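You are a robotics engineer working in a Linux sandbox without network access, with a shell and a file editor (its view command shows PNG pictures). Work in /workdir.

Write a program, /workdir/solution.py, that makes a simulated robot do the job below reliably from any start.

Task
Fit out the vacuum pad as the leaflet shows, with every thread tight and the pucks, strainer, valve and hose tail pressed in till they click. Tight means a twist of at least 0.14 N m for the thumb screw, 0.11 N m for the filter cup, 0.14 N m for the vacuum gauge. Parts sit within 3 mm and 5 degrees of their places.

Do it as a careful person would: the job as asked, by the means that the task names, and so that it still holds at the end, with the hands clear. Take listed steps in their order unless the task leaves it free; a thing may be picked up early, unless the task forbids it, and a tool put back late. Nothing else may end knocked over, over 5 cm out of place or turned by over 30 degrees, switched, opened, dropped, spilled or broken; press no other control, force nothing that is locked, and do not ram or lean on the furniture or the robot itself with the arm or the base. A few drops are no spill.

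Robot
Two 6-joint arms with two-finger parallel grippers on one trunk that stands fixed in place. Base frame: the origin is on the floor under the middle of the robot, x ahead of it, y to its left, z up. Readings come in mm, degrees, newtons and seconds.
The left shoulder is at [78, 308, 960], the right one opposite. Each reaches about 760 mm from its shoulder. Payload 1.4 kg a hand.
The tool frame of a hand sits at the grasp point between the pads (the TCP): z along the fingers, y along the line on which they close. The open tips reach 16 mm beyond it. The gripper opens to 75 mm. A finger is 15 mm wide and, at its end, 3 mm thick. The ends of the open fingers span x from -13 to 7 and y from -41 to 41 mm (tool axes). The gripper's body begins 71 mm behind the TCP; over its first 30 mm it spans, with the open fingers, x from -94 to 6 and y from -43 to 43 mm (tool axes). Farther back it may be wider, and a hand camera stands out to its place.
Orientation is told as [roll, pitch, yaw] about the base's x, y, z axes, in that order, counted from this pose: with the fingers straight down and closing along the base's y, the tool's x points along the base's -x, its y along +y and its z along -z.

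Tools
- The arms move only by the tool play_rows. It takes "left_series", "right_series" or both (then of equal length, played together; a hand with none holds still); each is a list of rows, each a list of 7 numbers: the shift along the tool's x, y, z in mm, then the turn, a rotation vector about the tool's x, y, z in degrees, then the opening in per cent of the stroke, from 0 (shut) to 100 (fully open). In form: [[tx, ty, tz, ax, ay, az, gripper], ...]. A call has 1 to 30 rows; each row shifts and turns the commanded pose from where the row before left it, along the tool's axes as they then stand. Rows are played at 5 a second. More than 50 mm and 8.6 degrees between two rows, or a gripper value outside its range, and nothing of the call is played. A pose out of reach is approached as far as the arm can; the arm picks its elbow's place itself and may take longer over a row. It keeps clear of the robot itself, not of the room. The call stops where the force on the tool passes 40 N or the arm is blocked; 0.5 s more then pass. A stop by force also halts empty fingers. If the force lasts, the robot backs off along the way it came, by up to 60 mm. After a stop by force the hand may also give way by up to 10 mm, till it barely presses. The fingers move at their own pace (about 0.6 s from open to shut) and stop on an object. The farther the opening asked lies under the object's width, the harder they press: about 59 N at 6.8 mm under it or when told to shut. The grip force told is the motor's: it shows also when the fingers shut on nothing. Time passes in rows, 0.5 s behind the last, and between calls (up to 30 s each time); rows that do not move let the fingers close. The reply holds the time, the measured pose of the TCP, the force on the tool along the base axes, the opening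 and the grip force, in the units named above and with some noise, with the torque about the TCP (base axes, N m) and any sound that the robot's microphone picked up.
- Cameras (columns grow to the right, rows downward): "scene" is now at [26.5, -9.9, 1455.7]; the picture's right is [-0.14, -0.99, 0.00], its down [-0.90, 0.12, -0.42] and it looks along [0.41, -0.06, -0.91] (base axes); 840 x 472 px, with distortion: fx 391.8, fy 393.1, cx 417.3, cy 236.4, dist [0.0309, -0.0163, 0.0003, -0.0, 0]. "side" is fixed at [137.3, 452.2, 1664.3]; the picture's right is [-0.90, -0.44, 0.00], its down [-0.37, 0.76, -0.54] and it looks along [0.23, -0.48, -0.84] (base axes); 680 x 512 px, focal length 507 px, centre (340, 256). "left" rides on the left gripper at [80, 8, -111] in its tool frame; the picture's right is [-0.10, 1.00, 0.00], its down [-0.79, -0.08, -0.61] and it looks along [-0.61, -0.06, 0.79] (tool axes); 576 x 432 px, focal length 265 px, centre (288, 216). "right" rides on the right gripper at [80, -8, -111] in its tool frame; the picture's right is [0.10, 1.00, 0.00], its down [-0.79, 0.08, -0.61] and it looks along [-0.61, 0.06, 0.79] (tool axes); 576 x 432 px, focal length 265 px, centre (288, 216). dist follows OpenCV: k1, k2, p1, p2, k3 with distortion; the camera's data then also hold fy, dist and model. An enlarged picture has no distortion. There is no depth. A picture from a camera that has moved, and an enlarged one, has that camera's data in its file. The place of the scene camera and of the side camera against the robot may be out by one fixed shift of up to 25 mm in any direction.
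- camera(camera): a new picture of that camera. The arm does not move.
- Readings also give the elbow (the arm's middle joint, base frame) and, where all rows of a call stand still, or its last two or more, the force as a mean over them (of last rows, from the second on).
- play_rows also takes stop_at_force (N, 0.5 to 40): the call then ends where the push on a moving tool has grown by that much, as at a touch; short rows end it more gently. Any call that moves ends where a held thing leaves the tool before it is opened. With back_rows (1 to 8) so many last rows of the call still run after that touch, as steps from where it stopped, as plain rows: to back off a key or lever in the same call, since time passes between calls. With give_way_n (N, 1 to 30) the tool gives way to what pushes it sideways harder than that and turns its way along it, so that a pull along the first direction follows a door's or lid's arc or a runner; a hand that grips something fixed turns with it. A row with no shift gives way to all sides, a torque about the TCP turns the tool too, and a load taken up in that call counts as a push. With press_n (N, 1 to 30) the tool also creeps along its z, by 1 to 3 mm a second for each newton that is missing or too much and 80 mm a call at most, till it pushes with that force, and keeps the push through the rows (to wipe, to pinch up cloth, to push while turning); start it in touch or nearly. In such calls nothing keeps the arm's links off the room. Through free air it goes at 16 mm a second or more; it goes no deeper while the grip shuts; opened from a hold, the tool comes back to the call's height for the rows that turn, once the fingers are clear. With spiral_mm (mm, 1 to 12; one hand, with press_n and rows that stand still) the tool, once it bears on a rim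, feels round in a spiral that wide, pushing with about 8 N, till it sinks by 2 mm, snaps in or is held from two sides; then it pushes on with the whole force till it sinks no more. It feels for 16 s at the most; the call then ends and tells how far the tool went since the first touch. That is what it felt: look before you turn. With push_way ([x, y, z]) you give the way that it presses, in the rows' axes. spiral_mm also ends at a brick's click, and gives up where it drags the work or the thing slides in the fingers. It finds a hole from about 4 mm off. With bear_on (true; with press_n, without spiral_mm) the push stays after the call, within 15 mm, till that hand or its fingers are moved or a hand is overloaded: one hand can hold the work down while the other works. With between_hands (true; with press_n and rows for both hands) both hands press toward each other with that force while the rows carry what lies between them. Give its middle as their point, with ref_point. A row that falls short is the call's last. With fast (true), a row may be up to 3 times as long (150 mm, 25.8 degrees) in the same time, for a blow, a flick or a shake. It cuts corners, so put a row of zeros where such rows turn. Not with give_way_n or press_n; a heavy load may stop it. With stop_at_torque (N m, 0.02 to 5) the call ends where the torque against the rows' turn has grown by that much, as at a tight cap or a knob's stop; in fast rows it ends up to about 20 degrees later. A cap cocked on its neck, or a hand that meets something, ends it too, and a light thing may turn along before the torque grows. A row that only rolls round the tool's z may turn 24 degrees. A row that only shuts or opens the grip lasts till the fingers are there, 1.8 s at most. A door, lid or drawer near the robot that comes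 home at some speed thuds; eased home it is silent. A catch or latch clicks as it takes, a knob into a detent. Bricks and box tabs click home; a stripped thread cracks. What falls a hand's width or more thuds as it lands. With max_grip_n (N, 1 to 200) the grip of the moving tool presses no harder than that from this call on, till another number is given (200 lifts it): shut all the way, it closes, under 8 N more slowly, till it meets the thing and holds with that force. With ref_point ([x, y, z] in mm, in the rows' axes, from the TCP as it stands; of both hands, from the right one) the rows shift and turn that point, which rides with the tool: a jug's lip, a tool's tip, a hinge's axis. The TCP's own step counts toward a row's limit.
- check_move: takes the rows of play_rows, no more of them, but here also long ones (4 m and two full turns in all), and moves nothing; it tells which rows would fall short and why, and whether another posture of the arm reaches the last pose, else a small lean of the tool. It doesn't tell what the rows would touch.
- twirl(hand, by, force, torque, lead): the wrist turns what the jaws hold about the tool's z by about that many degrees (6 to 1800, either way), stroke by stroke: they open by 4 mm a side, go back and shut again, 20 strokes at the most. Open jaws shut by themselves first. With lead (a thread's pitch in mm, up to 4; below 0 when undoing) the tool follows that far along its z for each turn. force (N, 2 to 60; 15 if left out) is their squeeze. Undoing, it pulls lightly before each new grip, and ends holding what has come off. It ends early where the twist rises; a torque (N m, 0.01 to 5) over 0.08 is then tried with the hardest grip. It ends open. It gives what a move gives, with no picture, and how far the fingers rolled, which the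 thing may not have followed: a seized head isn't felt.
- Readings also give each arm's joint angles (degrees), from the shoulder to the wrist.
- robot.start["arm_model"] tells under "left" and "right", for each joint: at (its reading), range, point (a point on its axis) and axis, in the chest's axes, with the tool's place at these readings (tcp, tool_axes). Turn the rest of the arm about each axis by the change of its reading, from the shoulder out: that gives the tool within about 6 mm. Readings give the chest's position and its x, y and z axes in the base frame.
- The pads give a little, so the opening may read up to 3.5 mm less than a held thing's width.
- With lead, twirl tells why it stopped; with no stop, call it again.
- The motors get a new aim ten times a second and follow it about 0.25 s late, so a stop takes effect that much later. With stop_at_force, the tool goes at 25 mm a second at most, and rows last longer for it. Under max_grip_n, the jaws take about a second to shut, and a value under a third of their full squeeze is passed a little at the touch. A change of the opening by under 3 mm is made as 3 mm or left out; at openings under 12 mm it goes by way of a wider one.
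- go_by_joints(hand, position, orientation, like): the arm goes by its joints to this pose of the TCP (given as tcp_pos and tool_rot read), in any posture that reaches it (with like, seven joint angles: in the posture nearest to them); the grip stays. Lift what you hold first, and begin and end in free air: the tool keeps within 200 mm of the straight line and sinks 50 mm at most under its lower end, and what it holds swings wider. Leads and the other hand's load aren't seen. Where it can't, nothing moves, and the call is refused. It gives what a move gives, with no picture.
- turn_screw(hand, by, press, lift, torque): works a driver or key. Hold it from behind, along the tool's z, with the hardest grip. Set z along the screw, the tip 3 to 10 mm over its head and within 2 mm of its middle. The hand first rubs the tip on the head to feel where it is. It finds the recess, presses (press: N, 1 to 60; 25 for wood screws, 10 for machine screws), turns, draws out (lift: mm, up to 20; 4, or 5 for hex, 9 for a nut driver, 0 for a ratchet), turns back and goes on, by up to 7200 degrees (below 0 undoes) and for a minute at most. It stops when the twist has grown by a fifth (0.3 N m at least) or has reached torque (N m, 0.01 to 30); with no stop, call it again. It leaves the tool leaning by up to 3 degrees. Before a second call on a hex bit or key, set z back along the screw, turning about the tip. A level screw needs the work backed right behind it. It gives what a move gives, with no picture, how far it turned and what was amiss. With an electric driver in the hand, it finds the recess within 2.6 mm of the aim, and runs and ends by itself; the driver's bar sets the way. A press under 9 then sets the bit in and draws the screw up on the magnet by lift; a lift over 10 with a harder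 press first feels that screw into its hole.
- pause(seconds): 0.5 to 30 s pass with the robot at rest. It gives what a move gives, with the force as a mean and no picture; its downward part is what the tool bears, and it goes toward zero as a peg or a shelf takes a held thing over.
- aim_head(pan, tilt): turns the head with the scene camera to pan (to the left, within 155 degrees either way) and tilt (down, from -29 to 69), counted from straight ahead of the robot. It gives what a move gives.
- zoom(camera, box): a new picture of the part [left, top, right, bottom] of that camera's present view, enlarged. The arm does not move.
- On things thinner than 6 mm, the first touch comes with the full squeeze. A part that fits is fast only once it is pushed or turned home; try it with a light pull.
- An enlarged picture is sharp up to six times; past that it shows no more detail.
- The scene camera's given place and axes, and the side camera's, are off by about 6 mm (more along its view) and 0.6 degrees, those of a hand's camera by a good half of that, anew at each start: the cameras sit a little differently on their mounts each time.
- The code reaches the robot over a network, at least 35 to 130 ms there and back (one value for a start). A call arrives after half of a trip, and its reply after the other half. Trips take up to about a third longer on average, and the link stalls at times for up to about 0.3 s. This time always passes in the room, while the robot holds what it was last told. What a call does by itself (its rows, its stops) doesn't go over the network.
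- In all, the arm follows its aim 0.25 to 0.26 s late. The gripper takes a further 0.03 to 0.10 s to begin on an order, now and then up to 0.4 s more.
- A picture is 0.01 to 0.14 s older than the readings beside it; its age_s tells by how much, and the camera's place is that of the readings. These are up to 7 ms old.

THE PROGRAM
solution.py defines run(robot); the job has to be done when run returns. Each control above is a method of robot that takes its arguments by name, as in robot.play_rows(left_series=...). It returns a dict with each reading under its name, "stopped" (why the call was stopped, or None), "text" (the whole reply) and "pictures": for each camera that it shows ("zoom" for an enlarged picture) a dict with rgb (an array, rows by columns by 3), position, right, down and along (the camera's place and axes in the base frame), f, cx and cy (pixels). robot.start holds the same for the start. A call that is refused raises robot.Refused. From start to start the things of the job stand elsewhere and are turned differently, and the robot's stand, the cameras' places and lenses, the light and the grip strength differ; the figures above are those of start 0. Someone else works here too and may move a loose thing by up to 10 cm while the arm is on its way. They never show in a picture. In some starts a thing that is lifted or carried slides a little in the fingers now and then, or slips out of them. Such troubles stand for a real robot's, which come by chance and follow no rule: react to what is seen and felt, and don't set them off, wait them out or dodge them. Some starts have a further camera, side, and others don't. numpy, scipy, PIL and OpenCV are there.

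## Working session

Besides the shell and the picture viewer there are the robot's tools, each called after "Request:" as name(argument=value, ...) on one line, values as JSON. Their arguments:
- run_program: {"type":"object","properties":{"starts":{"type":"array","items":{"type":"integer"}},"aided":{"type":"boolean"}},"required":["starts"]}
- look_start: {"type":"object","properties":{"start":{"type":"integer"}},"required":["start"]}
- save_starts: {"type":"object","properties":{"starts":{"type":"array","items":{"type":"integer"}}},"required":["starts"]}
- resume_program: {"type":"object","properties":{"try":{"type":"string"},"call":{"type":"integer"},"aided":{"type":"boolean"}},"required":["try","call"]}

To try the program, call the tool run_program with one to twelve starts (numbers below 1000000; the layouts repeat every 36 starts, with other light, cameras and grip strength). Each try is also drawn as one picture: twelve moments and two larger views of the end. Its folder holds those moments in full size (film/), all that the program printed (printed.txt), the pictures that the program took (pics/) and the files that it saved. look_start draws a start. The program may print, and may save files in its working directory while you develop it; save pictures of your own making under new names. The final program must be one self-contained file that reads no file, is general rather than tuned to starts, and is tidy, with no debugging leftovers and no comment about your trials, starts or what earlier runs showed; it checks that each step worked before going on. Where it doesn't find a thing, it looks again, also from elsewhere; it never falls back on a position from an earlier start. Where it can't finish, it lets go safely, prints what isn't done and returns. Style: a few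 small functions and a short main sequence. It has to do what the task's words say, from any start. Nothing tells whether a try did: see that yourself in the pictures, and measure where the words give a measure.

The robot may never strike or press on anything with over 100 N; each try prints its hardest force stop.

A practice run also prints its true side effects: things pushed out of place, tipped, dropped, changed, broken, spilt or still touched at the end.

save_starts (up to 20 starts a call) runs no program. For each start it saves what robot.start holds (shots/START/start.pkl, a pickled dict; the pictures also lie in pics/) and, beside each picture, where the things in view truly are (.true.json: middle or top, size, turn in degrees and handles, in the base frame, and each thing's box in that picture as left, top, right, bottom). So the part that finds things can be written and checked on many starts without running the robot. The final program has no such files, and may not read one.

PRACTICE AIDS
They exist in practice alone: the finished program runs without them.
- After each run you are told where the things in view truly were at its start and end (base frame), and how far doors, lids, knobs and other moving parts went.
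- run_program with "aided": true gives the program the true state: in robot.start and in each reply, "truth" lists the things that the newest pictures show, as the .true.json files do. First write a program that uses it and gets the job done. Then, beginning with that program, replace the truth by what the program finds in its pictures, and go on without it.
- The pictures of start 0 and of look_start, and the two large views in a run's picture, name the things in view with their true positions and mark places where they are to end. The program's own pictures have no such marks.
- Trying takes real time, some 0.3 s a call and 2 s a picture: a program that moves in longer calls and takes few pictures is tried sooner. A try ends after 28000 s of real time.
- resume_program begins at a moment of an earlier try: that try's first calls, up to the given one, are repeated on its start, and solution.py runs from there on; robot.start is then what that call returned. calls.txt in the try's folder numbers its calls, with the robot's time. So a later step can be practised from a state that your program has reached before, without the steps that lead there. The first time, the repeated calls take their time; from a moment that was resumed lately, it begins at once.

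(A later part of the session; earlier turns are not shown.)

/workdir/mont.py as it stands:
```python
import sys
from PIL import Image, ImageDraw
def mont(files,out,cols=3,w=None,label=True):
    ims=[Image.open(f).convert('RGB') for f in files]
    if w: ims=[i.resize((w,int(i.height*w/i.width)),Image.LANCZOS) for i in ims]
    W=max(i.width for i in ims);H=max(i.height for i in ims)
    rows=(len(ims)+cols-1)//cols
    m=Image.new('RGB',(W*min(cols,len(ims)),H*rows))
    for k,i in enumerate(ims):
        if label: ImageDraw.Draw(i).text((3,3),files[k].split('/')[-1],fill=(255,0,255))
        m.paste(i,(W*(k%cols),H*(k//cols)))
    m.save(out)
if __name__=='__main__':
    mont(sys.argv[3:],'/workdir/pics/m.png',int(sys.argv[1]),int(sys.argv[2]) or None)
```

```bash
cd /workdir; ls -l --time-style=full-iso -d runs/001* runs/030* runs/050* runs/061* runs/065* | cut -c30-
```

```text
 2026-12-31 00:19:34.434846539 +0000 runs/001_start0
 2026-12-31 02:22:24.035115892 +0000 runs/030_start1
 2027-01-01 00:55:05.737399479 +0000 runs/050_start0
 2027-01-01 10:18:30.242635007 +0000 runs/061_start30
 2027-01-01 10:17:22.430632528 +0000 runs/061_start31
 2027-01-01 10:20:16.946638907 +0000 runs/061_start32
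 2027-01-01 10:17:37.390633075 +0000 runs/061_start33
 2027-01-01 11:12:27.414753323 +0000 runs/065_start13
 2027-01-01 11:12:24.258753207 +0000 runs/065_start32
```

```bash
cd /workdir; cp dev/drv_rollAC.py solution.py
```

```text
(no output)
```

Request:
run_program(starts=[32,13], aided=true)

```text
start 32: the program ran to its end; ended at 402 s after 307 calls; force stops 0; side effects: none; picture: runs/067_start32/film.png
truly, at the start (base frame, mm): vacuum pad middle [530.0, -40.0, 758.0], turned -90.0 degrees; long seal strip middle [560.0, 330.0, 764.0], turned -90.0 degrees; long seal strip middle [544.0, 378.0, 746.0], turned 164.0 degrees; short seal strip middle [560.0, 242.0, 764.0], turned -90.0 degrees; short seal strip middle [560.0, 198.0, 764.0], turned -90.0 degrees; wooden fence middle [560.0, 150.0, 770.0], turned 0.0 degrees; manifold block middle [530.0, -410.0, 778.0], turned 2.0 degrees; filter cartridge middle [528.0, -192.0, 749.0], turned 0.0 degrees; thumb screw middle [606.0, -450.0, 748.0], turned -135.0 degrees; thumb screw middle [409.0, -493.0, 748.0], turned -72.0 degrees; bronze strainer middle [420.0, -295.0, 758.0], turned -90.0 degrees; support puck middle [425.0, 403.0, 748.0], turned 80.0 degrees; support puck middle [420.0, 265.0, 757.0], turned -90.0 degrees; support puck middle [420.0, 215.0, 757.0], turned -90.0 degrees; support puck middle [361.0, 158.0, 748.0], turned 144.0 degrees; filter cup middle [572.0, -240.0, 778.0], turned -90.0 degrees
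truly, at the end (base frame, mm): vacuum pad middle [530.0, -40.0, 758.0], turned -90.0 degrees; long seal strip middle [560.0, 330.0, 764.0], turned -90.0 degrees; long seal strip middle [433.0, -362.0, 764.0], turned 84.0 degrees; short seal strip middle [560.0, 242.0, 764.0], turned -90.0 degrees; short seal strip middle [560.0, 198.0, 764.0], turned -90.0 degrees; wooden fence middle [560.0, 150.0, 770.0], turned 0.0 degrees; manifold block middle [530.0, -410.0, 778.0], turned 2.0 degrees; filter cartridge middle [528.0, -192.0, 749.0], turned 0.0 degrees; thumb screw middle [606.0, -450.0, 748.0], turned -135.0 degrees; thumb screw middle [409.0, -493.0, 748.0], turned -72.0 degrees; bronze strainer middle [420.0, -295.0, 758.0], turned -90.0 degrees; support puck middle [425.0, 403.0, 748.0], turned 80.0 degrees; support puck middle [420.0, 265.0, 757.0], turned -90.0 degrees; support puck middle [420.0, 215.0, 757.0], turned -90.0 degrees; support puck middle [361.0, 158.0, 748.0], turned 144.0 degrees; filter cup middle [572.0, -240.0, 778.0], turned -90.0 degrees
[11.3, 10.4, 10.4, 10.4, 11.3, 11.3, 10.4, 11.3] [('C', 151, 180, True), ('A', 120, 180, False), ('C', 120, 90, True), ('A', 29, 0, True), ('C', 61, 90, True)]
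cpu 55

start 13: the program ran to its end; ended at 442 s after 362 calls; force stops 0; side effects: none; picture: runs/067_start13/film.png
truly, at the start (base frame, mm): vacuum pad middle [406.0, -88.0, 758.0], turned -85.0 degrees; long seal strip middle [507.0, 323.0, 746.0], turned 162.0 degrees; long seal strip middle [410.0, 236.0, 764.0], turned -90.0 degrees; short seal strip middle [294.0, 192.0, 764.0], turned 163.0 degrees; short seal strip middle [410.0, 148.0, 764.0], turned -90.0 degrees; wooden fence middle [410.0, 100.0, 770.0], turned 0.0 degrees; manifold block middle [420.0, -492.0, 778.0], turned -22.0 degrees; filter cartridge middle [385.0, -337.0, 770.0], turned 129.0 degrees; thumb screw middle [270.0, -400.0, 767.0], turned -90.0 degrees; thumb screw middle [291.0, -545.0, 748.0], turned -114.0 degrees; bronze strainer middle [270.0, -345.0, 758.0], turned -90.0 degrees; support puck middle [319.0, 357.0, 748.0], turned 2.0 degrees; support puck middle [365.0, 349.0, 748.0], turned 126.0 degrees; support puck middle [227.0, 248.0, 748.0], turned 62.0 degrees; support puck middle [270.0, 115.0, 757.0], turned -90.0 degrees; filter cup middle [368.0, -268.0, 778.0], turned -5.0 degrees
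truly, at the end (base frame, mm): vacuum pad middle [406.0, -88.0, 758.0], turned -85.0 degrees; long seal strip middle [444.0, -182.0, 766.0], turned 98.0 degrees; long seal strip middle [410.0, 236.0, 764.0], turned -90.0 degrees; short seal strip middle [294.0, 192.0, 764.0], turned 163.0 degrees; short seal strip middle [410.0, 148.0, 764.0], turned -90.0 degrees; wooden fence middle [410.0, 100.0, 770.0], turned 0.0 degrees; manifold block middle [420.0, -492.0, 778.0], turned -22.0 degrees; filter cartridge middle [385.0, -337.0, 770.0], turned 129.0 degrees; thumb screw middle [270.0, -400.0, 767.0], turned -90.0 degrees; thumb screw middle [291.0, -545.0, 748.0], turned -114.0 degrees; bronze strainer middle [270.0, -345.0, 758.0], turned -90.0 degrees; support puck middle [319.0, 357.0, 748.0], turned 2.0 degrees; support puck middle [365.0, 349.0, 748.0], turned 126.0 degrees; support puck middle [227.0, 248.0, 748.0], turned 62.0 degrees; support puck middle [270.0, 115.0, 757.0], turned -90.0 degrees; filter cup middle [368.0, -268.0, 778.0], turned -5.0 degrees
Trying again, as the fingers missed the long strip
Trying again, as the left arm is at its limit
refused go_by_joints it found no way there; nothing moved
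Trying again, as go_by_joints was refused: it found no way there; nothing moved
[11.4, 11.4, 11.4, 11.4, 10.4, 11.4, 10.4, 10.4] [('A', 150, 180, True), ('C', 120, 90, True), ('A', 30, 0, True), ('C', 61, 0, False), ('A', 60, 90, True)]
cpu 68
```

```bash
cd /workdir; cp dev/final.py solution.py; python3 -m py_compile solution.py && echo ok; ls runs/061_start30/film; for s in 30 31 33; do echo == $s; cat runs/061_start$s/printed.txt; ls runs/061_start$s/pics | tail -3; done
```

```text
ok
00_0s.png
01_63s.png
02_119s.png
03_214s.png
04_331s.png
05_512s.png
06_740s.png
07_914s.png
08_1126s.png
09_1459s.png
10_1794s.png
11_2134s.png
== 30
997_zoom.png
999_zoom.json
999_zoom.png
== 31
Trying again, as the hose tail had to be shoved
Trying again, as the screw had to be shoved
986_zoom.png
989_zoom.json
989_zoom.png
== 33
Trying again, as the hose tail had to be shoved
Trying again, as the hose tail had to be shoved
989_zoom.png
992_zoom.json
992_zoom.png
```

View /workdir/runs/061_start30/film.png

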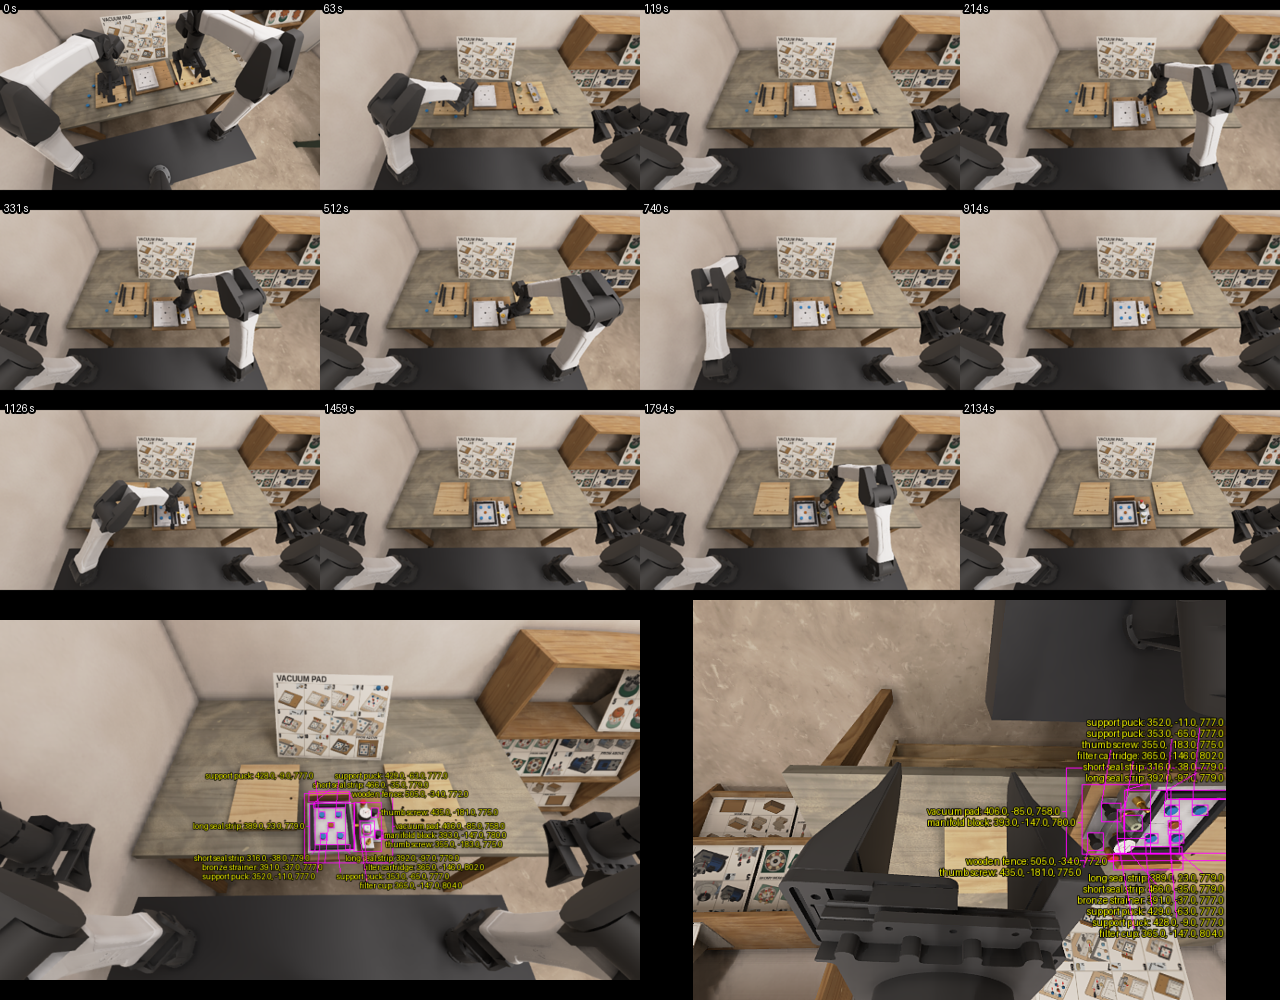

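```bash
cd /workdir; cat > dev/endpics.py <<'E'
"""montage of the last hand close-ups of some tries: endpics.py n dir..."""
import sys,glob,os,cv2,numpy as np
n=int(sys.argv[1]); rows=[]
for d in sys.argv[2:]:
    fs=sorted(glob.glob(d+'/pics/*_zoom.png'),key=lambda f:int(os.path.basename(f).split('_')[0]))[-n:]
    ims=[cv2.resize(cv2.imread(f),(1600//n,1200//n),interpolation=cv2.INTER_AREA) for f in fs]
    cv2.putText(ims[0],os.path.basename(d),(4,16),0,0.5,(0,255,255),1)
    rows.append(np.hstack(ims))
cv2.imwrite('pics/m.png',np.vstack(rows))
E
python3 dev/endpics.py 6 runs/061_start30 runs/061_start31 runs/061_start33; grep -c . runs/061_start30/calls.txt; tail -3 runs/061_start30/calls.txt | cut -c1-200
```

```text
1628
1626 2129.9 s play_rows
1627 2133.1 s play_rows
1628 2133.9 s go_by_joints
```

View /workdir/pics/m.png

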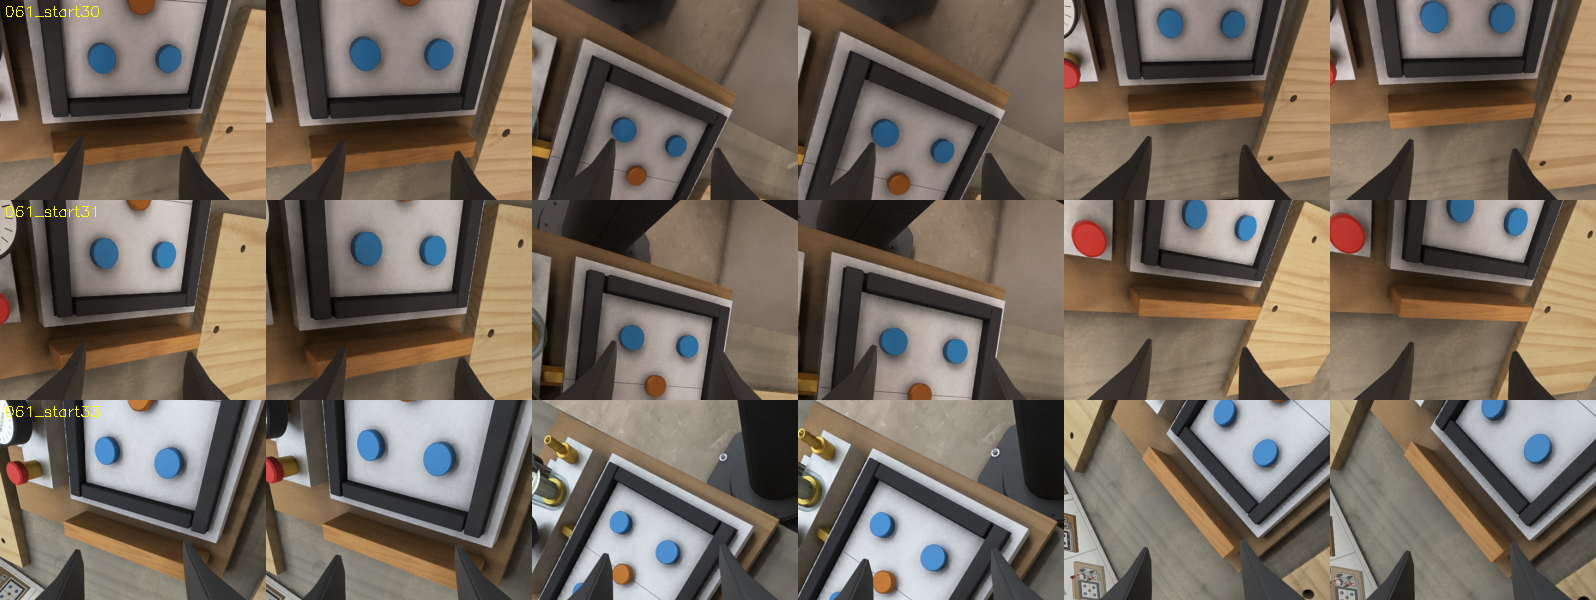

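```bash
cd /workdir; cat > dev/endpics.py <<'E'
"""montage of hand close-ups of some tries, counted from the end: endpics.py 7,8,11 dir..."""
import sys,glob,os,cv2,numpy as np
ks=[int(k) for k in sys.argv[1].split(',')]; n=len(ks); rows=[]
for d in sys.argv[2:]:
    fs=sorted(glob.glob(d+'/pics/*_zoom.png'),key=lambda f:int(os.path.basename(f).split('_')[0]))
    ims=[cv2.resize(cv2.imread(fs[-k]),(1600//n,1200//n),interpolation=cv2.INTER_AREA) for k in ks]
    cv2.putText(ims[0],os.path.basename(d),(4,16),0,0.5,(0,255,255),1)
    rows.append(np.hstack(ims))
cv2.imwrite('pics/m.png',np.vstack(rows))
E
python3 dev/endpics.py 13,11,9,7 runs/061_start30 runs/061_start31 runs/061_start33
```

```text
(no output)
```

View /workdir/pics/m.png

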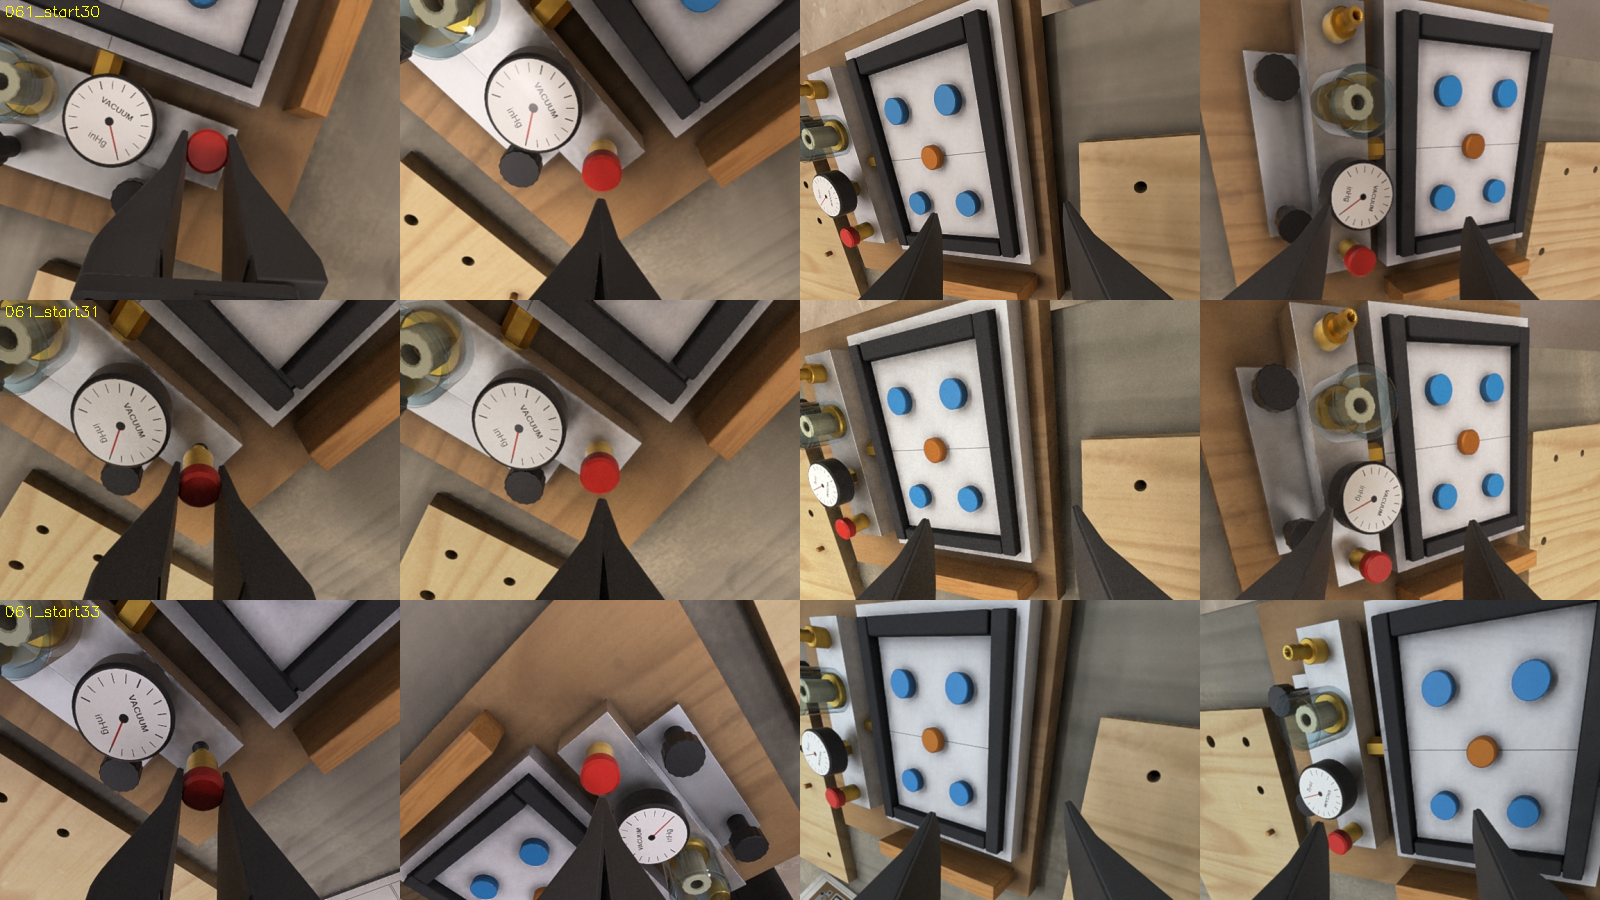

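```bash
cd /workdir; cp dev/final.py dev/final_068.py; cmp solution.py dev/final.py && echo same; rm -rf dev/src_068; cp -r src dev/src_068
```

```text
same
```

Request:
run_program(starts=[34,35,36,37])

```text
start 34: the program ran to its end; ended at 2348 s after 1923 calls; force stops 0; side effects: none; picture: runs/068_start34/film.png
truly, at the start (base frame, mm): vacuum pad middle [438.0, -90.0, 758.0], turned -93.0 degrees; long seal strip middle [460.0, 280.0, 764.0], turned -90.0 degrees; long seal strip middle [460.0, 236.0, 764.0], turned -90.0 degrees; short seal strip middle [460.0, 192.0, 764.0], turned -90.0 degrees; short seal strip middle [460.0, 148.0, 764.0], turned -90.0 degrees; wooden fence middle [460.0, 100.0, 770.0], turned 0.0 degrees; manifold block middle [466.0, -457.0, 778.0], turned 142.0 degrees; filter cartridge middle [457.0, -336.0, 770.0], turned 128.0 degrees; thumb screw middle [320.0, -400.0, 767.0], turned -90.0 degrees; thumb screw middle [293.0, -530.0, 748.0], turned -99.0 degrees; bronze strainer middle [320.0, -345.0, 758.0], turned -90.0 degrees; support puck middle [418.0, 332.0, 748.0], turned 128.0 degrees; support puck middle [302.0, 342.0, 748.0], turned 64.0 degrees; support puck middle [258.0, 166.0, 748.0], turned -119.0 degrees; support puck middle [277.0, 128.0, 748.0], turned -161.0 degrees; filter cup middle [472.0, -290.0, 778.0], turned -90.0 degrees
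truly, at the end (base frame, mm): vacuum pad middle [388.0, -89.0, 758.0], turned -93.0 degrees; long seal strip middle [374.0, -100.0, 779.0], turned -93.0 degrees; long seal strip middle [380.0, 20.0, 779.0], turned -93.0 degrees; short seal strip middle [301.0, -36.0, 779.0], turned -3.0 degrees; short seal strip middle [451.0, -44.0, 779.0], turned 177.0 degrees; wooden fence middle [490.0, -46.0, 772.0], turned -93.0 degrees; manifold block middle [370.0, -150.0, 780.0], turned -93.0 degrees; filter cartridge middle [343.0, -147.0, 802.0], turned -57.0 degrees; thumb screw middle [409.0, -187.0, 775.0], turned -45.0 degrees; thumb screw middle [329.0, -183.0, 775.0], turned 83.0 degrees; bronze strainer middle [376.0, -40.0, 777.0], turned -123.0 degrees; support puck middle [416.0, -15.0, 777.0], turned -67.0 degrees; support puck middle [413.0, -69.0, 777.0], turned -44.0 degrees; support puck middle [337.0, -65.0, 777.0], turned -168.0 degrees; support puck middle [340.0, -11.0, 777.0], turned -163.0 degrees; filter cup middle [342.0, -147.0, 804.0], turned -107.0 degrees
Trying again, as stopped in row 5 (right hand): the held thing left the tool; the commanded pose is now the measured one
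Trying again, as the screw is not where it was
Trying again, as stopped in row 2 (right hand): the held thing left the tool; the commanded pose is now the measured one
Trying again, as the short strip had to be shoved
Trying again, as the short strip does not go into the groove

start 35: the program ran to its end; ended at 2059 s after 1627 calls; force stops 0; side effects: none; picture: runs/068_start35/film.png
truly, at the start (base frame, mm): vacuum pad middle [530.0, -40.0, 758.0], turned -90.0 degrees; long seal strip middle [560.0, 330.0, 764.0], turned -90.0 degrees; long seal strip middle [560.0, 286.0, 764.0], turned -90.0 degrees; short seal strip middle [560.0, 242.0, 764.0], turned -90.0 degrees; short seal strip middle [420.0, 255.0, 764.0], turned -40.0 degrees; wooden fence middle [560.0, 150.0, 770.0], turned 0.0 degrees; manifold block middle [593.0, -424.0, 778.0], turned -49.0 degrees; filter cartridge middle [489.0, -300.0, 770.0], turned 56.0 degrees; thumb screw middle [405.0, -343.0, 767.0], turned -90.0 degrees; thumb screw middle [451.0, -477.0, 748.0], turned -78.0 degrees; bronze strainer middle [405.0, -288.0, 758.0], turned -90.0 degrees; support puck middle [435.0, 395.0, 748.0], turned 154.0 degrees; support puck middle [390.0, 388.0, 748.0], turned -107.0 degrees; support puck middle [408.0, 117.0, 747.0], turned 80.0 degrees; support puck middle [420.0, 165.0, 757.0], turned -90.0 degrees; filter cup middle [555.0, -295.0, 778.0], turned -150.0 degrees
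truly, at the end (base frame, mm): vacuum pad middle [396.0, -39.0, 757.0], turned -90.0 degrees; long seal strip middle [382.0, 70.0, 778.0], turned -90.0 degrees; long seal strip middle [382.0, -51.0, 778.0], turned -90.0 degrees; short seal strip middle [306.0, 11.0, 777.0], turned -180.0 degrees; short seal strip middle [456.0, 11.0, 779.0], turned -180.0 degrees; wooden fence middle [495.0, 9.0, 772.0], turned -90.0 degrees; manifold block middle [381.0, -100.0, 779.0], turned -90.0 degrees; filter cartridge middle [354.0, -100.0, 800.0], turned 132.0 degrees; thumb screw middle [421.0, -136.0, 774.0], turned 162.0 degrees; thumb screw middle [341.0, -136.0, 773.0], turned -107.0 degrees; bronze strainer middle [381.0, 9.0, 776.0], turned -30.0 degrees; support puck middle [419.0, 36.0, 776.0], turned 94.0 degrees; support puck middle [419.0, -18.0, 776.0], turned 29.0 degrees; support puck middle [343.0, -18.0, 775.0], turned -56.0 degrees; support puck middle [343.0, 36.0, 775.0], turned 15.0 degrees; filter cup middle [353.0, -100.0, 803.0], turned -60.0 degrees

start 36: the program ran to its end; ended at 493 s after 386 calls; force stops 0; side effects: none; picture: runs/068_start36/film.png
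truly, at the start (base frame, mm): vacuum pad middle [489.0, -85.0, 758.0], turned -89.0 degrees; long seal strip middle [510.0, 280.0, 764.0], turned -90.0 degrees; long seal strip middle [510.0, 236.0, 764.0], turned -90.0 degrees; short seal strip middle [510.0, 192.0, 764.0], turned -90.0 degrees; short seal strip middle [510.0, 148.0, 764.0], turned -90.0 degrees; wooden fence middle [510.0, 100.0, 770.0], turned 0.0 degrees; manifold block middle [566.0, -417.0, 778.0], turned -113.0 degrees; filter cartridge middle [479.0, -241.0, 752.0], turned -74.0 degrees; thumb screw middle [370.0, -400.0, 767.0], turned -90.0 degrees; thumb screw middle [351.0, -518.0, 748.0], turned -82.0 degrees; bronze strainer middle [353.0, -214.0, 748.0], turned -6.0 degrees; support puck middle [349.0, 369.0, 748.0], turned 54.0 degrees; support puck middle [370.0, 215.0, 757.0], turned -90.0 degrees; support puck middle [328.0, 183.0, 748.0], turned 171.0 degrees; support puck middle [370.0, 115.0, 757.0], turned -90.0 degrees; filter cup middle [423.0, -342.0, 778.0], turned 87.0 degrees
truly, at the end (base frame, mm): vacuum pad middle [398.0, -82.0, 758.0], turned -88.0 degrees; long seal strip middle [510.0, 280.0, 764.0], turned -90.0 degrees; long seal strip middle [510.0, 236.0, 764.0], turned -90.0 degrees; short seal strip middle [510.0, 192.0, 764.0], turned -90.0 degrees; short seal strip middle [510.0, 148.0, 764.0], turned -90.0 degrees; wooden fence middle [510.0, 100.0, 770.0], turned 0.0 degrees; manifold block middle [503.0, -263.0, 795.0], turned -106.0 degrees; filter cartridge middle [482.0, -234.0, 752.0], turned -76.0 degrees; thumb screw middle [369.0, -399.0, 767.0], turned -89.0 degrees; thumb screw middle [351.0, -518.0, 748.0], turned -82.0 degrees;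 bronze strainer middle [414.0, -423.0, 766.0], turned -52.0 degrees; support puck middle [349.0, 369.0, 748.0], turned 54.0 degrees; support puck middle [370.0, 215.0, 757.0], turned -90.0 degrees; support puck middle [328.0, 183.0, 748.0], turned 171.0 degrees; support puck middle [370.0, 115.0, 757.0], turned -90.0 degrees; filter cup middle [423.0, -342.0, 778.0], turned 87.0 degrees
Trying again, as stopped in row 7 (right hand): the held thing left the tool; the commanded pose is now the measured one
Trying again, as the gauge is not where it was
Trying again, as the gauge had to be shoved
Trying again, as the gauge is not where it was
Trying again, as the gauge is not where it was
Trying again, as the gauge had to be shoved
Trying again, as the gauge is not where it was
Trying again, as the gauge is not where it was
Trying again, as the gauge is not where it was
Trying again, as the gauge had to be shoved
Not done, because the gauge had to be shoved: manifold, screw, screw, puck, puck, puck, puck, strainer, long strip, long strip, short strip, short strip, fence, cartridge, cup, gauge, hose tail, valve

start 37: the program ran to its end; ended at 2939 s after 2335 calls; force stops 0; side effects: none; picture: runs/068_start37/film.png
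truly, at the start (base frame, mm): vacuum pad middle [530.0, 110.0, 758.0], turned -90.0 degrees; long seal strip middle [560.0, 480.0, 764.0], turned -90.0 degrees; long seal strip middle [560.0, 436.0, 764.0], turned -90.0 degrees; short seal strip middle [503.0, 408.0, 764.0], turned -94.0 degrees; short seal strip middle [428.0, 266.0, 746.0], turned 92.0 degrees; wooden fence middle [560.0, 300.0, 770.0], turned 0.0 degrees; manifold block middle [560.0, -211.0, 778.0], turned -90.0 degrees; filter cartridge middle [453.0, -142.0, 770.0], turned 97.0 degrees; thumb screw middle [420.0, -200.0, 767.0], turned -90.0 degrees; thumb screw middle [504.0, -321.0, 748.0], turned -82.0 degrees; bronze strainer middle [420.0, -145.0, 758.0], turned -90.0 degrees; support puck middle [397.0, 529.0, 748.0], turned -126.0 degrees; support puck middle [420.0, 465.0, 757.0], turned -179.0 degrees; support puck middle [353.0, 455.0, 748.0], turned 41.0 degrees; support puck middle [569.0, 533.0, 748.0], turned 101.0 degrees; filter cup middle [542.0, -112.0, 778.0], turned 75.0 degrees
truly, at the end (base frame, mm): vacuum pad middle [404.0, 110.0, 758.0], turned -89.0 degrees; long seal strip middle [390.0, 97.0, 779.0], turned -89.0 degrees; long seal strip middle [389.0, 218.0, 779.0], turned -89.0 degrees; short seal strip middle [464.0, 157.0, 779.0], turned -179.0 degrees; short seal strip middle [315.0, 156.0, 779.0], turned 0.0 degrees; wooden fence middle [503.0, 159.0, 772.0], turned -89.0 degrees; manifold block middle [390.0, 47.0, 780.0], turned -90.0 degrees; filter cartridge middle [362.0, 48.0, 802.0], turned -52.0 degrees; thumb screw middle [431.0, 13.0, 775.0], turned 85.0 degrees; thumb screw middle [351.0, 12.0, 775.0], turned 88.0 degrees; bronze strainer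 middle [389.0, 158.0, 777.0], turned -14.0 degrees; support puck middle [428.0, 131.0, 777.0], turned 175.0 degrees; support puck middle [427.0, 185.0, 777.0], turned -70.0 degrees; support puck middle [352.0, 130.0, 777.0], turned 5.0 degrees; support puck middle [351.0, 184.0, 777.0], turned 132.0 degrees; filter cup middle [362.0, 48.0, 804.0], turned 103.0 degrees
Trying again, as the fingers missed the screw
Trying again, as the short strip had to be shoved
Trying again, as the fingers missed the fence
Trying again, as the cartridge is not where it was
Trying again, as the cartridge is not where it was
Trying again, as the fingers missed the cartridge
Trying again, as the cartridge is not where it was
Trying again, as the cartridge is not where it was
Trying again, as the cup is not where it was
Trying again, as the cup is not where it was
Trying again, as the cup is not where it was
Trying again, as the gauge had to be shoved
Trying again, as the gauge had to be shoved
Trying again, as the fingers missed the long strip
Trying again, as the long strip is not where it was
Trying again, as the long strip is not where it was
Trying again, as there is no way to take the long strip
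```

View /workdir/runs/068_start36/film.png

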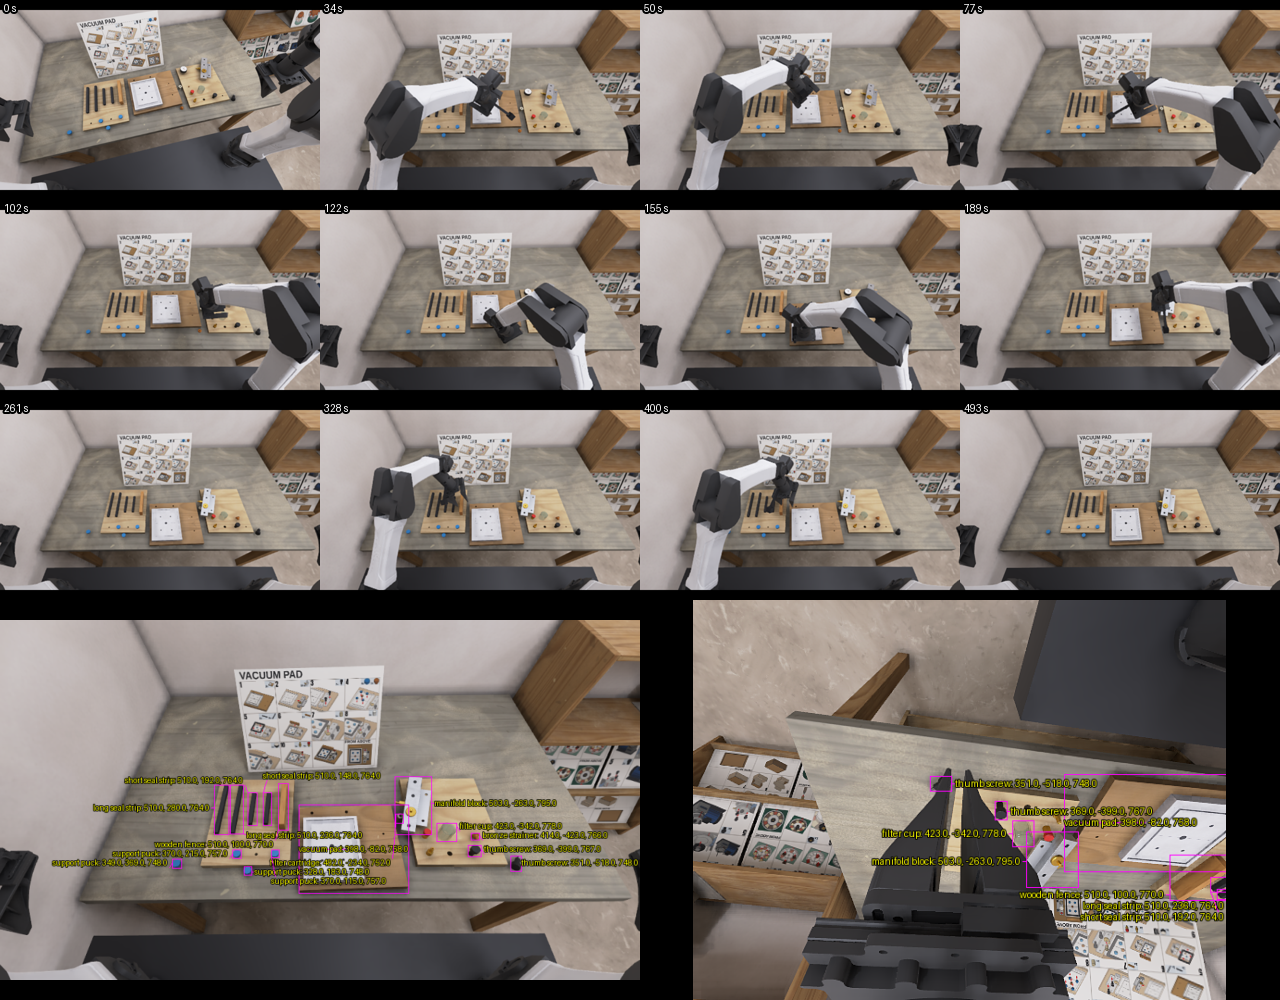

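```bash
cd /workdir; cat runs/068_start36/calls.txt | awk '{printf "%s:%s:%s ", $1,$2,substr($4,1,4)} END{print ""}' | fold -w 220 | head -40; ls runs/068_start36/pics | grep png | tr '\n' ' '
```

```text
1:1.1:go_b 2:2.0:go_b 3:3.2:aim_ 4:3.3:came 5:3.3:zoom 6:3.6:zoom 7:3.7:zoom 8:3.8:zoom 9:3.8:zoom 10:3.9:zoom 11:3.9:zoom 12:4.0:zoom 13:4.0:zoom 14:4.1:zoom 15:21.8:play 16:22.6:go_b 17:22.8:came 18:26.4:play 19:27.2:g
o_b 20:27.2:came 21:30.1:play 22:30.9:go_b 23:30.9:came 24:34.0:play 25:34.8:go_b 26:34.8:came 27:38.3:play 28:39.0:go_b 29:39.1:came 30:43.5:play 31:44.3:go_b 32:44.3:came 33:46.7:play 34:47.5:go_b 35:47.5:came 36:49.5:
play 37:50.3:go_b 38:50.4:came 39:52.2:play 40:53.0:go_b 41:53.0:came 42:56.8:play 43:57.5:go_b 44:57.6:came 45:60.0:play 46:60.7:go_b 47:60.7:came 48:64.1:play 49:64.8:go_b 50:67.7:play 51:68.4:go_b 52:68.5:came 53:72.1
:play 54:72.9:go_b 55:72.9:came 56:76.5:play 57:77.2:go_b 58:77.3:came 59:80.4:play 60:81.2:go_b 61:81.2:came 62:85.0:play 63:85.7:go_b 64:85.8:came 65:88.0:play 66:88.8:go_b 67:88.8:came 68:91.8:play 69:92.6:go_b 70:92.
6:came 71:96.0:play 72:96.8:go_b 73:96.8:came 74:99.1:play 75:99.8:go_b 76:99.9:came 77:102.5:play 78:103.2:go_b 79:103.2:came 80:107.8:play 81:108.5:go_b 82:108.6:came 83:112.0:play 84:112.7:go_b 85:115.6:play 86:116.4:
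go_b 87:116.4:zoom 88:119.8:play 89:120.5:go_b 90:120.5:zoom 91:121.7:play 92:122.5:play 93:124.0:play 94:125.0:play 95:126.2:play 96:127.5:play 97:127.5:zoom 98:132.0:play 99:132.8:go_b 100:133.9:play 101:134.7:play 102
:136.0:play 103:136.9:play 104:137.7:play 105:138.7:play 106:139.6:play 107:140.8:play 108:144.4:play 109:145.1:go_b 110:145.2:zoom 111:146.1:play 112:147.7:play 113:149.2:play 114:150.4:play 115:154.5:play 116:155.5:pla
y 117:156.4:play 118:157.4:play 119:158.5:play 120:162.2:play 121:162.9:go_b 122:163.0:zoom 123:163.0:zoom 124:163.1:zoom 125:163.3:zoom 126:163.3:zoom 127:163.4:zoom 128:163.4:zoom 129:163.5:zoom 130:163.5:zoom 131:163.
6:zoom 132:169.1:play 133:169.9:go_b 134:169.9:zoom 135:176.5:play 136:177.3:go_b 137:177.3:zoom 138:178.6:play 139:179.4:play 140:181.1:play 141:181.9:play 142:183.0:play 143:184.5:play 144:185.7:play 145:187.0:play 146
:187.1:zoom 147:189.5:play 148:190.2:play 149:191.2:play 150:192.1:play 151:193.3:play 152:196.8:play 153:197.5:go_b 154:197.6:zoom 155:197.7:zoom 156:197.7:zoom 157:197.8:zoom 158:197.9:zoom 159:197.9:zoom 160:198.0:zoo
m 161:198.0:zoom 162:198.1:zoom 163:198.1:zoom 164:212.5:play 165:213.2:go_b 166:213.3:zoom 167:215.4:play 168:216.3:play 169:217.3:play 170:218.4:play 171:221.2:play 172:222.0:go_b 173:222.2:zoom 174:222.2:zoom 175:222.
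3:zoom 176:222.3:zoom 177:222.4:zoom 178:222.4:zoom 179:222.5:zoom 180:222.5:zoom 181:222.6:zoom 182:222.6:zoom 183:232.8:play 184:233.5:go_b 185:233.6:zoom 186:238.6:play 187:239.4:go_b 188:242.8:play 189:243.5:go_b 190
:244.7:play 191:245.4:play 192:246.8:play 193:247.9:play 194:249.5:play 195:250.8:play 196:251.6:play 197:253.3:play 198:254.1:play 199:255.6:play 200:256.5:play 201:257.6:play 202:260.9:play 203:261.6:go_b 204:261.8:zoo
m 205:261.8:zoom 206:261.9:zoom 207:261.9:zoom 208:262.0:zoom 209:262.0:zoom 210:262.1:zoom 211:262.1:zoom 212:262.2:zoom 213:262.2:zoom 214:272.7:play 215:273.6:go_b 216:273.7:zoom 217:275.9:play 218:276.8:play 219:277.
8:play 220:278.9:play 221:281.8:play 222:282.5:go_b 223:282.7:zoom 224:282.8:zoom 225:282.8:zoom 226:282.9:zoom 227:282.9:zoom 228:283.0:zoom 229:283.0:zoom 230:283.1:zoom 231:283.1:zoom 232:283.2:zoom 233:295.5:play 234
:296.2:go_b 235:296.2:zoom 236:308.2:play 237:309.0:go_b 238:309.0:zoom 239:309.8:play 240:310.6:play 241:311.5:play 242:312.7:play 243:316.1:play 244:316.8:go_b 245:317.0:zoom 246:317.0:zoom 247:317.1:zoom 248:317.4:zoo
m 249:317.4:zoom 250:317.5:zoom 251:317.5:zoom 252:317.6:zoom 253:317.6:zoom 254:317.7:zoom 255:328.2:play 256:328.9:go_b 257:329.0:zoom 258:333.7:play 259:334.5:go_b 260:335.7:play 261:336.4:play 262:338.0:play 263:338.
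9:play 264:340.5:play 265:341.8:play 266:343.2:play 267:344.5:play 268:345.9:play 269:347.2:play 270:348.0:play 271:349.8:play 272:350.5:play 273:351.5:play 274:352.4:play 275:353.6:play 276:357.4:play 277:358.1:go_b 278
:358.3:zoom 279:358.4:zoom 280:358.4:zoom 281:358.5:zoom 282:358.5:zoom 283:358.6:zoom 284:358.6:zoom 285:358.7:zoom 286:358.7:zoom 287:358.8:zoom 288:371.9:play 289:372.7:go_b 290:372.7:zoom 291:380.1:play 292:380.8:go_
b 293:380.9:zoom 294:381.7:play 295:382.6:play 296:383.6:play 297:384.8:play 298:387.9:play 299:388.7:go_b 300:388.9:zoom 301:388.9:zoom 302:389.0:zoom 303:389.0:zoom 304:389.1:zoom 305:389.1:zoom 306:389.2:zoom 307:389.
2:zoom 308:389.3:zoom 309:389.3:zoom 310:399.9:play 311:400.6:go_b 312:400.7:zoom 313:405.2:play 314:405.9:go_b 315:406.0:zoom 316:406.8:play 317:407.7:play 318:408.7:play 319:409.8:play 320:412.8:play 321:413.6:go_b 322
:413.8:zoom 323:413.8:zoom 324:413.9:zoom 325:413.9:zoom 326:414.0:zoom 327:414.0:zoom 328:414.1:zoom 329:414.1:zoom 330:414.2:zoom 331:414.2:zoom 332:426.0:play 333:426.7:go_b 334:426.8:zoom 335:439.2:play 336:439.9:go_
b 337:443.7:play 338:444.5:go_b 339:444.5:zoom 340:445.4:play 341:446.1:play 342:447.1:play 343:448.2:play 344:452.1:play 345:452.8:go_b 346:452.9:zoom 347:453.0:zoom 348:453.0:zoom 349:453.1:zoom 350:453.2:zoom 351:453.
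2:zoom 352:453.3:zoom 353:453.3:zoom 354:453.4:zoom 355:453.4:zoom 356:462.9:play 357:463.7:go_b 358:463.9:zoom 359:468.8:play 360:469.5:go_b 361:472.9:play 362:473.7:go_b 363:474.8:play 364:475.6:play 365:477.1:play 366
:478.3:play 367:479.8:play 368:481.6:play 369:482.3:play 370:484.1:play 371:484.8:play 372:485.8:play 373:486.7:play 374:487.9:play 375:491.1:play 376:491.9:go_b 377:492.1:zoom 378:492.1:zoom 379:492.2:zoom 380:492.2:zoo
m 381:492.3:zoom 382:492.3:zoom 383:492.4:zoom 384:492.4:zoom 385:492.5:zoom 386:492.5:zoom 
000_left.png 000_right.png 000_scene.png 000_side.png 004_scene.png 005_zoom.png 006_zoom.png 007_zoom.png 008_zoom.png 009_zoom.png 010_zoom.png 011_zoom.png 012_zoom.png 013_zoom.png 014_zoom.png 018_left.png 022_left.png 025_left.png 029_left.png 033_left.png 037_left.png 040_left.png 044_left.png 047_left.png 051_left.png 054_left.png 060_right.png 064_right.png 068_right.png 071_right.png 075_right.png 078_right.png 082_right.png 085_right.png 089_right.png 093_right.png 097_right.png 103_zoom.png 106_zoom.png 114_zoom.png 129_zoom.png 143_zoom.png 144_zoom.png 145_zoom.png 146_zoom.png 147_zoom.png 148_zoom.png 149_zoom.png 150_zoom.png 151_zoom.png 152_zoom.png 156_zoom.png 159_zoom.png 169_zoom.png 178_zoom.png 179_zoom.png 180_zoom.png 181_zoom.png 182_zoom.png 183_zoom.png 184_zoom.png 185_zoom.png 186_zoom.png 187_zoom.png 191_zoom.png 198_zoom.png 199_zoom.png 200_zoom.png 201_zoom.png 202_zoom.png 203_zoom.png 204_zoom.png 205_zoom.png 206_zoom.png 207_zoom.png 211_zoom.png 232_zoom.png 233_zoom.png 234_zoom.png 235_zoom.png 236_zoom.png 237_zoom.png 238_zoom.png 239_zoom.png 240_zoom.png 241_zoom.png 244_zoom.png 252_zoom.png 253_zoom.png 254_zoom.png 255_zoom.png 256_zoom.png 257_zoom.png 258_zoom.png 259_zoom.png 260_zoom.png 261_zoom.png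 265_zoom.png 268_zoom.png 276_zoom.png 277_zoom.png 278_zoom.png 279_zoom.png 280_zoom.png 281_zoom.png 282_zoom.png 283_zoom.png 284_zoom.png 285_zoom.png 289_zoom.png 311_zoom.png 312_zoom.png 313_zoom.png 314_zoom.png 315_zoom.png 316_zoom.png 317_zoom.png 318_zoom.png 319_zoom.png 320_zoom.png 324_zoom.png 327_zoom.png 334_zoom.png 335_zoom.png 336_zoom.png 337_zoom.png 338_zoom.png 339_zoom.png 340_zoom.png 341_zoom.png 342_zoom.png 343_zoom.png 347_zoom.png 350_zoom.png 357_zoom.png 358_zoom.png 359_zoom.png 360_zoom.png 361_zoom.png 362_zoom.png 363_zoom.png 364_zoom.png 365_zoom.png 366_zoom.png 370_zoom.png 375_zoom.png 383_zoom.png 384_zoom.png 385_zoom.png 386_zoom.png 387_zoom.png 388_zoom.png 389_zoom.png 390_zoom.png 391_zoom.png 392_zoom.png 395_zoom.png 415_zoom.png 416_zoom.png 417_zoom.png 418_zoom.png 419_zoom.png 420_zoom.png 421_zoom.png 422_zoom.png 423_zoom.png 424_zoom.png 
```

```bash
cd /workdir; P=runs/068_start36/pics; python3 mont.py 4 400 $P/156_zoom.png $P/159_zoom.png $P/169_zoom.png $P/191_zoom.png $P/211_zoom.png $P/244_zoom.png $P/265_zoom.png $P/268_zoom.png $P/289_zoom.png $P/324_zoom.png $P/347_zoom.png $P/395_zoom.png
```

```text
(no output)
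```

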